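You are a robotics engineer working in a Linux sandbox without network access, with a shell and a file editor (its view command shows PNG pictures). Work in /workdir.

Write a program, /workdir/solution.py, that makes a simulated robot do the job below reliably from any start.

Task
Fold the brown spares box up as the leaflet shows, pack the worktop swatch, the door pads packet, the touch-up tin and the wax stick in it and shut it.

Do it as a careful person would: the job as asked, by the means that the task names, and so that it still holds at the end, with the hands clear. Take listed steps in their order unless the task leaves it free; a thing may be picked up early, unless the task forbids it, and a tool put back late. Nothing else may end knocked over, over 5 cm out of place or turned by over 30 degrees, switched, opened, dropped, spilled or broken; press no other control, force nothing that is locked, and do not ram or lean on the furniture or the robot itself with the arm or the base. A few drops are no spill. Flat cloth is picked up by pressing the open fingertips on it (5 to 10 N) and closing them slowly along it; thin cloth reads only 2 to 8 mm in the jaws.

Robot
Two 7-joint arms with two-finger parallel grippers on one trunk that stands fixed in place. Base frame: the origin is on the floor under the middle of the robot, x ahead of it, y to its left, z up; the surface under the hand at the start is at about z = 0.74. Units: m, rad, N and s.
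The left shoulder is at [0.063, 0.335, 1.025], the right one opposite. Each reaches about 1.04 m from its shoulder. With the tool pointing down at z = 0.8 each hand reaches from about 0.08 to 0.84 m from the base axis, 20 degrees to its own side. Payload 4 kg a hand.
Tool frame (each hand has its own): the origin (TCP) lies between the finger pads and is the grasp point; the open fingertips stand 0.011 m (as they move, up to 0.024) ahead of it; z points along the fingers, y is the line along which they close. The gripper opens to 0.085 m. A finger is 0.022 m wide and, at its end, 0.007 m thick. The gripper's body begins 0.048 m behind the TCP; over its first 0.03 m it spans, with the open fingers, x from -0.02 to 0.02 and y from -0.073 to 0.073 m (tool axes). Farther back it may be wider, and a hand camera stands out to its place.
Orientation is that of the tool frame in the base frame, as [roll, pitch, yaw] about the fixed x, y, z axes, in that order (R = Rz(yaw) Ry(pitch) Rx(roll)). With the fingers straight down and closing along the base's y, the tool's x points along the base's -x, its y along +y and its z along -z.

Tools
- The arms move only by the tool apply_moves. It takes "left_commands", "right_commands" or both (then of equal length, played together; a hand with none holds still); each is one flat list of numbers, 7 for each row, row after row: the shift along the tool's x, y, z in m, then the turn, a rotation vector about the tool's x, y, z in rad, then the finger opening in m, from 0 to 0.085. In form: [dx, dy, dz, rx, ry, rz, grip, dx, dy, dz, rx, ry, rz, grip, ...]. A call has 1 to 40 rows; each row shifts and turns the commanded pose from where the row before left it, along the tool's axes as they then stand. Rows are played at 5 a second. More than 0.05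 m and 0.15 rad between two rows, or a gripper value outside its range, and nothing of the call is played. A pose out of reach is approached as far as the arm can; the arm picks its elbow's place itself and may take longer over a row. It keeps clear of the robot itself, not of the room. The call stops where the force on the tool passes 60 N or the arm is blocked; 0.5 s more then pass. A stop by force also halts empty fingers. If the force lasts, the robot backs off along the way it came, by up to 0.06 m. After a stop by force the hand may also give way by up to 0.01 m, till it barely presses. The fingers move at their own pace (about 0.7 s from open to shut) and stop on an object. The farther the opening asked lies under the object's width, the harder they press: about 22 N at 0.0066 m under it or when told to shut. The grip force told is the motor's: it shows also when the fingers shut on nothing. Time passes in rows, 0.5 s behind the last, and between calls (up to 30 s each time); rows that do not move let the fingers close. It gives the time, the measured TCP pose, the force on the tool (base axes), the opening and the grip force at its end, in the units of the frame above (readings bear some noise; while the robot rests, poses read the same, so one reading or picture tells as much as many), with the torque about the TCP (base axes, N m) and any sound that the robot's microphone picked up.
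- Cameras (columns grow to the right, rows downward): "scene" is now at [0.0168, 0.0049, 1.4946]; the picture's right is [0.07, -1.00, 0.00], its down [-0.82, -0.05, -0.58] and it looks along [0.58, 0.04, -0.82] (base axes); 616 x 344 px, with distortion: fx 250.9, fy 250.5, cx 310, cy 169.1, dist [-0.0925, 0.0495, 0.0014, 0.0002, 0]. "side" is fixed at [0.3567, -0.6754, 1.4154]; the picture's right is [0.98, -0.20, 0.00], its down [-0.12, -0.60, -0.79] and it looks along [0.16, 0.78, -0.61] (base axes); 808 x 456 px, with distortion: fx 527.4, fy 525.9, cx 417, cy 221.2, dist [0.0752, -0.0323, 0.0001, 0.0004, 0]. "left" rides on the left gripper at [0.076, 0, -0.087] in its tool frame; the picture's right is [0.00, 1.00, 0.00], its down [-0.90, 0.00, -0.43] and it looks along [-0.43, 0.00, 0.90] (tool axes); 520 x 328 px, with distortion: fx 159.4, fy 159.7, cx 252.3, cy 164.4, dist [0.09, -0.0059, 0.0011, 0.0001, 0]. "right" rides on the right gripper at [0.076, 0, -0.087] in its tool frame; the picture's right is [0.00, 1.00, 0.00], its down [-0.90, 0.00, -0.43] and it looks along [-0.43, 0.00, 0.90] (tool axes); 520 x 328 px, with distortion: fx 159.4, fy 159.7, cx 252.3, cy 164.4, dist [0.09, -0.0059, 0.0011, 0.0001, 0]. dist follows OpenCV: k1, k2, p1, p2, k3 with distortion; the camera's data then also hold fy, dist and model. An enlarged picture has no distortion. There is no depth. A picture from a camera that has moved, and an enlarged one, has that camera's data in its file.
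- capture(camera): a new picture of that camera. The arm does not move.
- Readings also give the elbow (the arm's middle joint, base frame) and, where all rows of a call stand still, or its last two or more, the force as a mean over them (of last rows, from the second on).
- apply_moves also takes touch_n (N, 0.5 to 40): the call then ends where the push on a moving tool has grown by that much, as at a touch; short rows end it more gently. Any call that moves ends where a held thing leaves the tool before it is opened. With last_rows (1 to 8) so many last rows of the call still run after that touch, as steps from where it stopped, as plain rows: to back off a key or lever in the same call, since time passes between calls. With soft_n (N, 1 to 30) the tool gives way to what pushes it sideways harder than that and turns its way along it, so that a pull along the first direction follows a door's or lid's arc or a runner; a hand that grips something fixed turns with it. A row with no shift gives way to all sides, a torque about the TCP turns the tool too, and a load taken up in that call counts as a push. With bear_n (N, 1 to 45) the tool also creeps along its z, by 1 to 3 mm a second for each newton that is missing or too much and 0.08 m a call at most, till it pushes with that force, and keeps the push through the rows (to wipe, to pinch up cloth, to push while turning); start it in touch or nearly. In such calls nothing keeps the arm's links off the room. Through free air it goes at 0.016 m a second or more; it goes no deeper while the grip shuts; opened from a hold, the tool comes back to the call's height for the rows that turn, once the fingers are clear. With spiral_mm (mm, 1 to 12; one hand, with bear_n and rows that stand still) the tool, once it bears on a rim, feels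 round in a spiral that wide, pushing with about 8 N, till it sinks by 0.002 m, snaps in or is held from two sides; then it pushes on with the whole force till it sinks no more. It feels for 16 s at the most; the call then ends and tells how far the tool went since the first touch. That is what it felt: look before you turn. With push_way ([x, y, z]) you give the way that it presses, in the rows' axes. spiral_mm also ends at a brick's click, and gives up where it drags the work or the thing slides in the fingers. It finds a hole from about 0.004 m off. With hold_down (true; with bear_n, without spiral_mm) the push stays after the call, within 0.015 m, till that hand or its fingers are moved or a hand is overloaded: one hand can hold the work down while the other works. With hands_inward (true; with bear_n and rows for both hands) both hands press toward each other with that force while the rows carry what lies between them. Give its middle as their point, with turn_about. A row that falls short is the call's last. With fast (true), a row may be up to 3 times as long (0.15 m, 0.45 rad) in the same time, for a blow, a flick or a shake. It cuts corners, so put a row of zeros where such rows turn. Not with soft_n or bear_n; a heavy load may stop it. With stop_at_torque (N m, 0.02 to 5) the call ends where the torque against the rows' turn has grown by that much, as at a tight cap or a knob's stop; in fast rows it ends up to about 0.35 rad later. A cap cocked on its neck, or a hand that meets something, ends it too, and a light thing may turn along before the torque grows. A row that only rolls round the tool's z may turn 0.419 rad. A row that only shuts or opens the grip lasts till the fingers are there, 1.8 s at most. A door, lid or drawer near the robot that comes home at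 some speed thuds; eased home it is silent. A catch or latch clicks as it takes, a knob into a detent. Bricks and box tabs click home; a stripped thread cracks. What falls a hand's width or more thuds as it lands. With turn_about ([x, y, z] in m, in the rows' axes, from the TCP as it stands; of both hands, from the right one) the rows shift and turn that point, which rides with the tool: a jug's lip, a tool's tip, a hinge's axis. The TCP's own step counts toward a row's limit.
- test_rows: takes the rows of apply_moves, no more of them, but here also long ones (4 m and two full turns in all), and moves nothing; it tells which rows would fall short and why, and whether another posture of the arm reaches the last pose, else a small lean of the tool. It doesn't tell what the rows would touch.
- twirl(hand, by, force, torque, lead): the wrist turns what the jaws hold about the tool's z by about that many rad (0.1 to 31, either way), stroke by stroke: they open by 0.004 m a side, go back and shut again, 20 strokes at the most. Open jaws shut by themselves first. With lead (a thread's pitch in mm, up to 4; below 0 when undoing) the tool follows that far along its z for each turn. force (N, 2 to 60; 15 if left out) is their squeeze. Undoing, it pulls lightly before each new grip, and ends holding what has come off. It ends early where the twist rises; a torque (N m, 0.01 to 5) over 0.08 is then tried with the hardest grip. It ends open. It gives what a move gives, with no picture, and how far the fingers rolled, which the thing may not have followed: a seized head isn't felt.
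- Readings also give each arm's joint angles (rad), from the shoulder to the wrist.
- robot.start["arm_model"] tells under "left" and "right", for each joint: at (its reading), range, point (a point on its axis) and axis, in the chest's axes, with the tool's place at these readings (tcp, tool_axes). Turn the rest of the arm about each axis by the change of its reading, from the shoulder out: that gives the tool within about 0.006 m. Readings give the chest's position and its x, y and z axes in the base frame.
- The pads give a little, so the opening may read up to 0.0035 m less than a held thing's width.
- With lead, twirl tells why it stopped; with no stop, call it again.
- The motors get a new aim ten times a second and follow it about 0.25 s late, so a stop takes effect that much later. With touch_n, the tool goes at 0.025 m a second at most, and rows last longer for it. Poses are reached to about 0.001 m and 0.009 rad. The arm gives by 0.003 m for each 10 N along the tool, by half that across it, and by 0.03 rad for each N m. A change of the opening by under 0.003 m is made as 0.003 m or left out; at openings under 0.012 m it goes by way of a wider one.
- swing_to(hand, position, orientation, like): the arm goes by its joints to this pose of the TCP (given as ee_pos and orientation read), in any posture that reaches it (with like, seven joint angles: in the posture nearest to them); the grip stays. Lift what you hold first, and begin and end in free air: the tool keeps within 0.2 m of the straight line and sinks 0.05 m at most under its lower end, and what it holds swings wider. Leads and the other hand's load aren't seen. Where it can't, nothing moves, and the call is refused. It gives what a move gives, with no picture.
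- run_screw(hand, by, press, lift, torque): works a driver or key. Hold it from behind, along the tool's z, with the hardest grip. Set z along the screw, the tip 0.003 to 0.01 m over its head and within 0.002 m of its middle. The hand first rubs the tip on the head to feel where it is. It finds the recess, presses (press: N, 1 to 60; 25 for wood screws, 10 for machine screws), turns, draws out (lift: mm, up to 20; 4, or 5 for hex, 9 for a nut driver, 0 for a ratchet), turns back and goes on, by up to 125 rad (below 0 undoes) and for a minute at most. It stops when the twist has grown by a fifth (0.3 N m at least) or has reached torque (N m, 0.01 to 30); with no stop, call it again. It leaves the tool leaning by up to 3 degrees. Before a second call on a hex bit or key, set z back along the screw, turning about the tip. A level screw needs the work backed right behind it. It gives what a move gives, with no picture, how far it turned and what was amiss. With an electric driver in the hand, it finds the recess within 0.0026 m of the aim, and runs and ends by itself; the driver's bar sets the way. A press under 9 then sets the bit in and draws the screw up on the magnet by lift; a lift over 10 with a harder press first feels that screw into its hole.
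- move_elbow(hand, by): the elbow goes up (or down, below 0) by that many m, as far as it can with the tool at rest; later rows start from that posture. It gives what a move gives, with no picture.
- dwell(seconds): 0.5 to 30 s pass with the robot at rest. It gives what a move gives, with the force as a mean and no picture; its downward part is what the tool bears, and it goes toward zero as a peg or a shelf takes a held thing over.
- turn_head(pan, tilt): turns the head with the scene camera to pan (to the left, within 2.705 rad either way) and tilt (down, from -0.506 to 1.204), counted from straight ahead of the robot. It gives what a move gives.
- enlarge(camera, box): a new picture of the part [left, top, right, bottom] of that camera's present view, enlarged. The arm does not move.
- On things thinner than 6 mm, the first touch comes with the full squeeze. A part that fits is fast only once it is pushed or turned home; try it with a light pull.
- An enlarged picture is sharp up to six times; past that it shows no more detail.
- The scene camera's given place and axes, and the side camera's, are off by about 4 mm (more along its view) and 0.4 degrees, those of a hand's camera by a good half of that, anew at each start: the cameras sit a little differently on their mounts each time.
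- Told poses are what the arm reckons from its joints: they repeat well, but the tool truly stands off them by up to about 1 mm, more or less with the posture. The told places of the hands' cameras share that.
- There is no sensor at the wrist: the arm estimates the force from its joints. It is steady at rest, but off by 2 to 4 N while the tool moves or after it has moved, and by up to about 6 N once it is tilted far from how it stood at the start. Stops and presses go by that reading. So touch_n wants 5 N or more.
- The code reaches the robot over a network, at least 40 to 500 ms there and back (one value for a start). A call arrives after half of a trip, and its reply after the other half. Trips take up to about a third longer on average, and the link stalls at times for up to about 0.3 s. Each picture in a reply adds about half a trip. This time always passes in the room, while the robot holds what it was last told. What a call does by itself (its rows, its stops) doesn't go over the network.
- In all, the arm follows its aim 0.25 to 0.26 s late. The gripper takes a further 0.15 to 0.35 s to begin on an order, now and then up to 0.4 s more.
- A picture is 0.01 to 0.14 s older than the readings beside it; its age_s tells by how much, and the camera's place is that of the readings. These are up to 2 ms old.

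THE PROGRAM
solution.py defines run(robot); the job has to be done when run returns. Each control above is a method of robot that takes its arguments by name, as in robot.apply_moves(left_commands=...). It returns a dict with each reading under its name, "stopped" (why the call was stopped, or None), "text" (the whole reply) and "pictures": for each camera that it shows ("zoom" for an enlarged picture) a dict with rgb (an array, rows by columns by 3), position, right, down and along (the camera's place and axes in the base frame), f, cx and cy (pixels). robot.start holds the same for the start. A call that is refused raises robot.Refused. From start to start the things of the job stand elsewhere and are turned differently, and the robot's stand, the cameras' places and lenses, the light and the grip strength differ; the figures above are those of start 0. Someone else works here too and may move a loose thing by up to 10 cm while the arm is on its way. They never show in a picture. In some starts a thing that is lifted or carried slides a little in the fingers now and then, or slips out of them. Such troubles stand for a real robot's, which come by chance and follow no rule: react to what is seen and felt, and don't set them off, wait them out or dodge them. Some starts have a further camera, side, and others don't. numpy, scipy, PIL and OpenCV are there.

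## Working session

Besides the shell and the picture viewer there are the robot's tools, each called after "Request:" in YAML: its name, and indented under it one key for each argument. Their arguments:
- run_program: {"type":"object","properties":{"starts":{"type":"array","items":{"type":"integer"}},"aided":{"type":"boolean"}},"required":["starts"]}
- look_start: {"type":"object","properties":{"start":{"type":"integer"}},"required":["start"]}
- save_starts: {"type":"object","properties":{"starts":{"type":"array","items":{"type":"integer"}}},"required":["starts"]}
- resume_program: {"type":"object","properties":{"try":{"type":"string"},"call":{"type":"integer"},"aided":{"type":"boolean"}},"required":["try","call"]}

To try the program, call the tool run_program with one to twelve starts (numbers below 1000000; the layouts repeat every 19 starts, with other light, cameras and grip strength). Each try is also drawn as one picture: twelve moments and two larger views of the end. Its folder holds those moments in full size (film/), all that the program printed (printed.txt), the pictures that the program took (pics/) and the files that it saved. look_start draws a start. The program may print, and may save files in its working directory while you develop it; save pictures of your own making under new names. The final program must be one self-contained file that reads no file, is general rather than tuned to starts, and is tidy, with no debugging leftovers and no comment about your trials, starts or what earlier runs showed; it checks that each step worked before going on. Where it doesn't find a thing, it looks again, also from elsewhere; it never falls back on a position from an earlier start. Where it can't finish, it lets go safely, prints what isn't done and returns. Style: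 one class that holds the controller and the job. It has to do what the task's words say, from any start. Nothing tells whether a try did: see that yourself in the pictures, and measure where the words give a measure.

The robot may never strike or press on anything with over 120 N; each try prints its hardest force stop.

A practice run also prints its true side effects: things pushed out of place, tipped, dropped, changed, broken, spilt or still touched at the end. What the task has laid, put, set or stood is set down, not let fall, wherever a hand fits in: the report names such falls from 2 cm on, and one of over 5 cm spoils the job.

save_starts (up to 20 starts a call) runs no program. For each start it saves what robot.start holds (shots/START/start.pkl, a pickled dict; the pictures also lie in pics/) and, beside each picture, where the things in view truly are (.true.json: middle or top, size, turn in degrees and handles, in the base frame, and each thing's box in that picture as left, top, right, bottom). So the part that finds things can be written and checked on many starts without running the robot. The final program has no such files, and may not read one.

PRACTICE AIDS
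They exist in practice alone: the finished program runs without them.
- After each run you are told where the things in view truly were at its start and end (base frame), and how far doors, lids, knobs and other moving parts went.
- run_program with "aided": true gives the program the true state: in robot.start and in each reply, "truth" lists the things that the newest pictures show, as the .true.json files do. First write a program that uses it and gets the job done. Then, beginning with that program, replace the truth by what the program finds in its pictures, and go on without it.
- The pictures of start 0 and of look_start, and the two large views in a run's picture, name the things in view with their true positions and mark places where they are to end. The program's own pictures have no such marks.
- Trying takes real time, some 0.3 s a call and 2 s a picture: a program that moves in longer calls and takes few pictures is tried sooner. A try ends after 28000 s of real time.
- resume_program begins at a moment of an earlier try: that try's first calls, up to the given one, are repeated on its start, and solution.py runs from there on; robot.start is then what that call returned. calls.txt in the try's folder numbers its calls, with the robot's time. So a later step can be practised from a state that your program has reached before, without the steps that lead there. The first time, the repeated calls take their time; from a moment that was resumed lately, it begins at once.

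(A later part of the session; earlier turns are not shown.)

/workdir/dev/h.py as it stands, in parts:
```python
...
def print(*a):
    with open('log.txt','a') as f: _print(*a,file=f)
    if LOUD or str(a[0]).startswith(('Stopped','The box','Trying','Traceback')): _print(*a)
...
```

Request:
run_program:
  starts: [2006,2007,2008,2009]

```text
start 2006: the program ran to its end; ended at 840 s after 495 calls; force stops 0; side effects: none; picture: runs/084_start2006/film.png
truly, at the start (base frame, m): brown spares box middle [0.521, 0.159, 0.741], turned -172.0 degrees; worktop swatch middle [0.582, 0.429, 0.75], turned -84.0 degrees; brown spares box inside top [0.521, 0.157, 0.743], turned -172.0 degrees; door pads packet middle [0.65, -0.327, 0.75], turned -84.0 degrees; touch-up tin middle [0.745, 0.543, 0.753], turned -67.0 degrees; wax stick middle [0.762, 0.412, 0.749], turned -21.0 degrees; brown spares box inner wall middle [0.496, 0.332, 0.741], turned to -0.0 degrees (shut 90.0, open 0.0); brown spares box right back ear middle [0.419, 0.03, 0.741], turned to 0.0 degrees (shut 90.0, open 0.0); brown spares box right lid wing middle [0.446, -0.081, 0.741], turned to 0.0 degrees (shut 90.0, open 0.0); brown spares box wall top middle [0.5, 0.302, 0.741], turned to -0.0 degrees (shut 90.0, open 0.0); brown spares box front wall middle [0.505, 0.272, 0.741], turned to -0.0 degrees (shut 90.0, open 0.0); brown spares box left front ear middle [0.623, 0.287, 0.741], turned to -0.0 degrees (shut 90.0, open 0.0); brown spares box right side middle [0.403, 0.142, 0.741], turned to -0.0 degrees (shut 90.0, open 0.0); brown spares box back wall middle [0.537, 0.045, 0.741], turned to -0.0 degrees (shut 90.0, open 0.0); brown spares box lid middle [0.553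, -0.062, 0.741], turned to 0.0 degrees (shut 90.0, open 0.0); brown spares box right front ear middle [0.387, 0.253, 0.741], turned to -0.0 degrees (shut 90.0, open 0.0)
truly, at the end (base frame, m): brown spares box middle [0.518, 0.063, 0.741], turned 180.0 degrees; worktop swatch middle [0.49, 0.095, 0.753], turned -90.0 degrees; brown spares box inside top [0.518, 0.062, 0.743], turned 180.0 degrees; door pads packet middle [0.545, 0.028, 0.753], turned -91.0 degrees; touch-up tin middle [0.485, 0.025, 0.756], turned -65.0 degrees; wax stick middle [0.556, 0.091, 0.752], turned 0.0 degrees; brown spares box wall top middle [0.518, 0.147, 0.797], turned to 89.9 degrees (shut 90.0, open 0.0); brown spares box front wall middle [0.518, 0.15, 0.769], turned to 89.5 degrees (shut 90.0, open 0.0); brown spares box right front ear middle [0.456, 0.147, 0.769], turned to 89.6 degrees (shut 90.0, open 0.0); brown spares box inner wall middle [0.518, 0.143, 0.769], turned to 89.3 degrees (shut 90.0, open 0.0); brown spares box lid flap middle [0.518, 0.14, 0.767], turned to 87.8 degrees (shut 90.0, open 0.0); brown spares box left front ear middle [0.58, 0.147, 0.769], turned to 89.6 degrees (shut 90.0, open 0.0); brown spares box lid middle [0.518, 0.058, 0.793], turned to 92.3 degrees (shut 90.0, open 0.0); brown spares box right lid wing middle [0.432, 0.061, 0.772], turned to 94.5 degrees (shut 90.0, open 0.0); brown spares box right side middle [0.426, 0.064, 0.769], turned to 89.5 degrees (shut 90.0, open 0.0); brown spares box left lid wing middle [0.602, 0.061, 0.772], turned to 97.6 degrees (shut 90.0, open 0.0)
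truly, parts that move: brown spares box inner wall turns from 90 (shut) to 0 (open) degrees: -0 at the start, -0 to 124.3 on the way, 89.3 at the end; brown spares box right back ear turns from 90 (shut) to 0 (open) degrees: 0 at the start, -40.3 to 161.5 on the way, 89.6 at the end; brown spares box right lid wing turns from 90 (shut) to 0 (open) degrees: 0 at the start, 0 to 165.5 on the way, 94.5 at the end; brown spares box wall top turns from 90 (shut) to 0 (open) degrees: -0 at the start, -0 to 94 on the way, 89.9 at the end; brown spares box front wall turns from 90 (shut) to 0 (open) degrees: -0 at the start, -0 to 90.8 on the way, 89.5 at the end; brown spares box left front ear turns from 90 (shut) to 0 (open) degrees: -0 at the start, -36.5 to 159.3 on the way, 89.6 at the end; brown spares box right side turns from 90 (shut) to 0 (open) degrees: -0 at the start, -0 to 149.9 on the way, 89.5 at the end; brown spares box back wall turns from 90 (shut) to 0 (open) degrees: -0 at the start, -0.1 to 90.5 on the way, 90 at the end
The box is folded, packed and shut.

start 2007: the program ran to its end; ended at 1071 s after 527 calls; force stops 0; side effects: none; picture: runs/084_start2007/film.png
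truly, at the start (base frame, m): brown spares box middle [0.505, -0.101, 0.741], turned -12.0 degrees; worktop swatch middle [0.419, 0.272, 0.75], turned 73.0 degrees; brown spares box inside top [0.506, -0.099, 0.743], turned -12.0 degrees; door pads packet middle [0.43, -0.363, 0.75], turned -168.0 degrees; touch-up tin middle [0.446, 0.399, 0.753], turned -10.0 degrees; wax stick middle [0.561, 0.341, 0.749], turned 172.0 degrees; brown spares box right side middle [0.622, -0.126, 0.741], turned to 0.0 degrees (shut 90.0, open 0.0); brown spares box front wall middle [0.481, -0.212, 0.741], turned to -0.0 degrees (shut 90.0, open 0.0); brown spares box back wall middle [0.53, 0.011, 0.741], turned to -0.0 degrees (shut 90.0, open 0.0); brown spares box right front ear middle [0.597, -0.236, 0.741], turned to -0.0 degrees (shut 90.0, open 0.0); brown spares box wall top middle [0.474, -0.242, 0.741], turned to -0.0 degrees (shut 90.0, open 0.0); brown spares box left side middle [0.389, -0.075, 0.741], turned to -0.0 degrees (shut 90.0, open 0.0); brown spares box right back ear middle [0.646, -0.016, 0.741], turned to 0.0 degrees (shut 90.0, open 0.0); brown spares box inner wall middle [0.468, -0.272, 0.741], turned to -0.0 degrees (shut 90.0, open 0.0); brown spares box left front ear middle [0.365, -0.185, 0.741], turned to -0.0 degrees (shut 90.0, open 0.0); brown spares box left back ear middle [0.413, 0.035, 0.741], turned to 0.0 degrees (shut 90.0, open 0.0)
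truly, at the end (base frame, m): brown spares box middle [0.463, -0.065, 0.741], turned 0.0 degrees; worktop swatch middle [0.434, -0.092, 0.753], turned 90.0 degrees; brown spares box inside top [0.463, -0.063, 0.743], turned 0.0 degrees; door pads packet middle [0.491, -0.03, 0.753], turned 89.0 degrees; touch-up tin middle [0.429, -0.027, 0.756], turned -56.0 degrees; wax stick middle [0.499, -0.093, 0.752], turned -180.0 degrees; brown spares box wall top middle [0.463, -0.148, 0.796], turned to 90.8 degrees (shut 90.0, open 0.0); brown spares box front wall middle [0.463, -0.152, 0.769], turned to 89.5 degrees (shut 90.0, open 0.0); brown spares box left front ear middle [0.401, -0.148, 0.769], turned to 89.6 degrees (shut 90.0, open 0.0); brown spares box inner wall middle [0.463, -0.145, 0.769], turned to 88.5 degrees (shut 90.0, open 0.0); brown spares box lid flap middle [0.463, -0.141, 0.767], turned to 87.8 degrees (shut 90.0, open 0.0); brown spares box right front ear middle [0.526, -0.148, 0.769], turned to 89.6 degrees (shut 90.0, open 0.0); brown spares box lid middle [0.463, -0.06, 0.793], turned to 92.3 degrees (shut 90.0, open 0.0); brown spares box left lid wing middle [0.379, -0.063, 0.772], turned to 97.3 degrees (shut 90.0, open 0.0); brown spares box left side middle [0.371, -0.065, 0.769], turned to 89.5 degrees (shut 90.0, open 0.0); brown spares box right lid wing middle [0.547, -0.062, 0.772], turned to 97.3 degrees (shut 90.0, open 0.0)
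truly, parts that move: brown spares box right side turns from 90 (shut) to 0 (open) degrees: 0 at the start, 0 to 151.1 on the way, 89.3 at the end; brown spares box front wall turns from 90 (shut) to 0 (open) degrees: -0 at the start, -0 to 91 on the way, 89.5 at the end; brown spares box back wall turns from 90 (shut) to 0 (open) degrees: -0 at the start, -0.1 to 90.5 on the way, 90 at the end; brown spares box right front ear turns from 90 (shut) to 0 (open) degrees: -0 at the start, -44.6 to 160.7 on the way, 89.6 at the end; brown spares box wall top turns from 90 (shut) to 0 (open) degrees: -0 at the start, -0 to 94 on the way, 90.8 at the end; brown spares box left side turns from 90 (shut) to 0 (open) degrees: -0 at the start, -0 to 149.9 on the way, 89.5 at the end; brown spares box right back ear turns from 90 (shut) to 0 (open) degrees: 0 at the start, -44.5 to 159.3 on the way, 89.6 at the end; brown spares box inner wall turns from 90 (shut) to 0 (open) degrees: -0 at the start, -0 to 125.7 on the way, 88.5 at the end
Trying to pack the door pads packet: the grasp missed the door pads packet.
The box is folded, packed and shut.

start 2008: the program ran to its end; ended at 1037 s after 479 calls; force stops 0; side effects: none; picture: runs/084_start2008/film.png
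truly, at the start (base frame, m): brown spares box middle [0.497, -0.052, 0.741], turned 154.0 degrees; worktop swatch middle [0.505, 0.372, 0.75], turned -102.0 degrees; brown spares box inside top [0.496, -0.054, 0.743], turned 154.0 degrees; door pads packet middle [0.583, -0.382, 0.75], turned 8.0 degrees; touch-up tin middle [0.395, 0.245, 0.753], turned -90.0 degrees; wax stick middle [0.703, 0.188, 0.749], turned -135.0 degrees; brown spares box back wall middle [0.447, -0.155, 0.741], turned to -0.0 degrees (shut 90.0, open 0.0); brown spares box lid middle [0.4, -0.253, 0.741], turned to -0.0 degrees (shut 90.0, open 0.0); brown spares box right front ear middle [0.439, 0.101, 0.741], turned to -0.0 degrees (shut 90.0, open 0.0); brown spares box right back ear middle [0.341, -0.102, 0.741], turned to 0.0 degrees (shut 90.0, open 0.0); brown spares box right lid wing middle [0.301, -0.209, 0.741], turned to 0.0 degrees (shut 90.0, open 0.0); brown spares box left back ear middle [0.555, -0.206, 0.741], turned to 0.0 degrees (shut 90.0, open 0.0); brown spares box inner wall middle [0.574, 0.106, 0.741], turned to -0.0 degrees (shut 90.0, open 0.0); brown spares box left lid wing middle [0.496, -0.304, 0.741], turned to 0.0 degrees (shut 90.0, open 0.0); brown spares box wall top middle [0.56, 0.078, 0.741], turned to -0.0 degrees (shut 90.0, open 0.0); brown spares box right side middle [0.39, 0.0, 0.741], turned to -0.0 degrees (shut 90.0, open 0.0)
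truly, at the end (base frame, m): brown spares box middle [0.468, 0.065, 0.741], turned -180.0 degrees; worktop swatch middle [0.441, 0.097, 0.753], turned -90.0 degrees; brown spares box inside top [0.468, 0.064, 0.743], turned -180.0 degrees; door pads packet middle [0.497, 0.031, 0.753], turned -90.0 degrees; touch-up tin middle [0.434, 0.028, 0.756], turned -64.0 degrees; wax stick middle [0.507, 0.095, 0.752], turned -180.0 degrees; brown spares box wall top middle [0.468, 0.149, 0.797], turned to 89.1 degrees (shut 90.0, open 0.0); brown spares box front wall middle [0.468, 0.152, 0.769], turned to 89.5 degrees (shut 90.0, open 0.0); brown spares box right front ear middle [0.406, 0.149, 0.769], turned to 89.6 degrees (shut 90.0, open 0.0); brown spares box inner wall middle [0.468, 0.145, 0.77], turned to 90.1 degrees (shut 90.0, open 0.0); brown spares box lid flap middle [0.468, 0.141, 0.767], turned to 87.8 degrees (shut 90.0, open 0.0); brown spares box left front ear middle [0.53, 0.149, 0.769], turned to 89.6 degrees (shut 90.0, open 0.0); brown spares box lid middle [0.468, 0.06, 0.793], turned to 92.3 degrees (shut 90.0, open 0.0); brown spares box right lid wing middle [0.384, 0.063, 0.772], turned to 96.6 degrees (shut 90.0, open 0.0); brown spares box right side middle [0.376, 0.065, 0.769], turned to 89.5 degrees (shut 90.0, open 0.0); brown spares box left lid wing middle [0.552, 0.063, 0.772], turned to 99.3 degrees (shut 90.0, open 0.0)
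truly, parts that move: brown spares box back wall turns from 90 (shut) to 0 (open) degrees: -0 at the start, -0.2 to 90.5 on the way, 90 at the end; brown spares box lid turns from 90 (shut) to 0 (open) degrees: -0 at the start, -0.5 to 92.3 on the way, 92.3 at the end; brown spares box right front ear turns from 90 (shut) to 0 (open) degrees: -0 at the start, -45.5 to 158.2 on the way, 89.6 at the end; brown spares box right back ear turns from 90 (shut) to 0 (open) degrees: 0 at the start, -45.5 to 159.5 on the way, 89.6 at the end; brown spares box right lid wing turns from 90 (shut) to 0 (open) degrees: 0 at the start, 0 to 166.5 on the way, 96.6 at the end; brown spares box left back ear turns from 90 (shut) to 0 (open) degrees: 0 at the start, -42.7 to 164.8 on the way, 89.6 at the end; brown spares box inner wall turns from 90 (shut) to 0 (open) degrees: -0 at the start, -0 to 125.9 on the way, 90.1 at the end; brown spares box left lid wing turns from 90 (shut) to 0 (open) degrees: 0 at the start, 0 to 171.7 on the way, 99.3 at the end
Trying to lock the front wall: a pose was out of reach.
The box is folded, packed and shut.

start 2009: the program ran to its end; ended at 901 s after 479 calls; force stops 0; side effects: none; picture: runs/084_start2009/film.png
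truly, at the start (base frame, m): brown spares box middle [0.471, 0.035, 0.741], turned -176.0 degrees; worktop swatch middle [0.468, 0.37, 0.75], turned -162.0 degrees; brown spares box inside top [0.471, 0.033, 0.743], turned -176.0 degrees; door pads packet middle [0.54, -0.441, 0.75], turned -119.0 degrees; touch-up tin middle [0.597, 0.271, 0.753], turned -119.0 degrees; wax stick middle [0.755, 0.199, 0.749], turned 65.0 degrees; brown spares box back wall middle [0.478, -0.079, 0.741], turned to -0.0 degrees (shut 90.0, open 0.0); brown spares box lid middle [0.485, -0.188, 0.741], turned to 0.0 degrees (shut 90.0, open 0.0); brown spares box left lid wing middle [0.594, -0.185, 0.741], turned to 0.0 degrees (shut 90.0, open 0.0); brown spares box left back ear middle [0.597, -0.07, 0.741], turned to 0.0 degrees (shut 90.0, open 0.0); brown spares box right lid wing middle [0.377, -0.198, 0.741], turned to 0.0 degrees (shut 90.0, open 0.0); brown spares box lid flap middle [0.492, -0.292, 0.741], turned to 0.0 degrees (shut 90.0, open 0.0); brown spares box right back ear middle [0.359, -0.085, 0.741], turned to 0.0 degrees (shut 90.0, open 0.0); brown spares box left side middle [0.59, 0.042, 0.741], turned to 0.0 degrees (shut 90.0, open 0.0); brown spares box inner wall middle [0.46, 0.21, 0.741], turned to -0.0 degrees (shut 90.0, open 0.0); brown spares box wall top middle [0.462, 0.18, 0.741], turned to -0.0 degrees (shut 90.0, open 0.0)
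truly, at the end (base frame, m): brown spares box middle [0.466, 0.061, 0.741], turned 180.0 degrees; worktop swatch middle [0.437, 0.091, 0.753], turned -90.0 degrees; brown spares box inside top [0.466, 0.059, 0.743], turned 180.0 degrees; door pads packet middle [0.494, 0.022, 0.753], turned 90.0 degrees; touch-up tin middle [0.43, 0.023, 0.756], turned -93.0 degrees; wax stick middle [0.505, 0.09, 0.752], turned 0.0 degrees; brown spares box wall top middle [0.466, 0.144, 0.797], turned to 83.3 degrees (shut 90.0, open 0.0); brown spares box front wall middle [0.466, 0.148, 0.769], turned to 89.5 degrees (shut 90.0, open 0.0); brown spares box right front ear middle [0.404, 0.145, 0.769], turned to 89.6 degrees (shut 90.0, open 0.0); brown spares box inner wall middle [0.466, 0.141, 0.77], turned to 95.9 degrees (shut 90.0, open 0.0); brown spares box lid flap middle [0.466, 0.137, 0.767], turned to 87.8 degrees (shut 90.0, open 0.0); brown spares box left front ear middle [0.528, 0.144, 0.769], turned to 89.6 degrees (shut 90.0, open 0.0); brown spares box lid middle [0.466, 0.056, 0.793], turned to 92.4 degrees (shut 90.0, open 0.0); brown spares box right lid wing middle [0.38, 0.059, 0.772], turned to 94.9 degrees (shut 90.0, open 0.0); brown spares box right side middle [0.374, 0.061, 0.769], turned to 89.5 degrees (shut 90.0, open 0.0); brown spares box left lid wing middle [0.55, 0.058, 0.772], turned to 97.9 degrees (shut 90.0, open 0.0)
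truly, parts that move: brown spares box back wall turns from 90 (shut) to 0 (open) degrees: -0 at the start, -0.6 to 90.5 on the way, 89.9 at the end; brown spares box lid turns from 90 (shut) to 0 (open) degrees: 0 at the start, 0 to 92.4 on the way, 92.4 at the end; brown spares box left lid wing turns from 90 (shut) to 0 (open) degrees: 0 at the start, 0 to 170.6 on the way, 97.9 at the end; brown spares box left back ear turns from 90 (shut) to 0 (open) degrees: 0 at the start, -42.1 to 165.4 on the way, 89.6 at the end; brown spares box right lid wing turns from 90 (shut) to 0 (open) degrees: 0 at the start, 0 to 165.2 on the way, 94.9 at the end; brown spares box lid flap turns from 90 (shut) to 0 (open) degrees: 0 at the start, 0 to 103.3 on the way, 87.8 at the end; brown spares box right back ear turns from 90 (shut) to 0 (open) degrees: 0 at the start, -43.3 to 156.9 on the way, 89.6 at the end; brown spares box left side turns from 90 (shut) to 0 (open) degrees: 0 at the start, 0 to 150.5 on the way, 89.6 at the end
The box is folded, packed and shut.
```

```bash
cd /workdir; cp solution.py dev/solution_084.py; python - <<'P'
L=[l.split() for l in open('/workdir/runs/084_start2008/calls.txt') if l[0].isdigit()]
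s=''
for i,l in enumerate(L):
    if 165<=int(l[0])<=262: s+=('\n%s: '%l[0] if i and L[i-1][3][0]=='e' and l[3][0]!='e' else '')+'%s%.1f '%(l[3][0],float(l[1])-float(L[i-1][1]))
print(s)
P
awk '$1>=176 && $1<=197' runs/075_start1916/forces.txt | awk '{print $1,$3}' | tr '\n' ';'
```

```text
165: a4.6 a1.6 a2.4 a4.5 a3.3 a2.7 a1.2 a1.5 a4.1 e0.4 e0.7 e0.6 
177: a5.3 a1.2 a2.5 a1.5 a4.1 a1.2 a3.4 a1.6 a1.1 a2.0 a2.7 a4.0 a1.1 a1.7 a1.8 a4.5 a8.4 a3.5 a4.3 a1.6 a1.8 a2.0 a1.9 a1.7 a1.6 a1.7 a2.0 a2.0 a1.9 a1.5 a2.0 a1.9 a3.1 a1.8 a3.3 a1.9 a2.7 a3.2 a2.5 a3.2 a2.5 a3.0 a2.7 a2.9 a3.0 a2.9 a2.0 a1.2 a2.0 a1.6 a1.2 a4.0 e0.5 e0.7 e0.7 
232: a2.9 a1.3 a2.2 a2.5 a2.4 a1.3 a1.3 a1.9 e0.5 e0.6 e0.8 
243: a3.1 a1.2 a2.4 a1.9 a1.2 a2.3 a2.4 e0.4 e0.6 e0.7 
253: a5.1 a1.1 a2.2 a1.4 a6.4 a2.0 a3.6 a1.3 a1.9 a2.8 
176 330;177 331;178 333;179 334;180 335;181 337;182 339;183 341;184 343;185 346;186 348;187 351;188 353;189 356;190 358;191 361;192 363;193 366;194 367;195 369;196 371;197 372;
```

```bash
cd /workdir; ls; wc -l solution.py src/*; diff solution.py dev/solution_084.py && echo same
```

```text
__pycache__
dev
pics
runs
shots
solution.py
src
start0
  1301 solution.py
   412 src/a_head.py
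   186 src/b_motion.py
   159 src/c_cam.py
   174 src/d_items.py
   261 src/e_fold.py
   109 src/f_job.py
  2602 total
same
```

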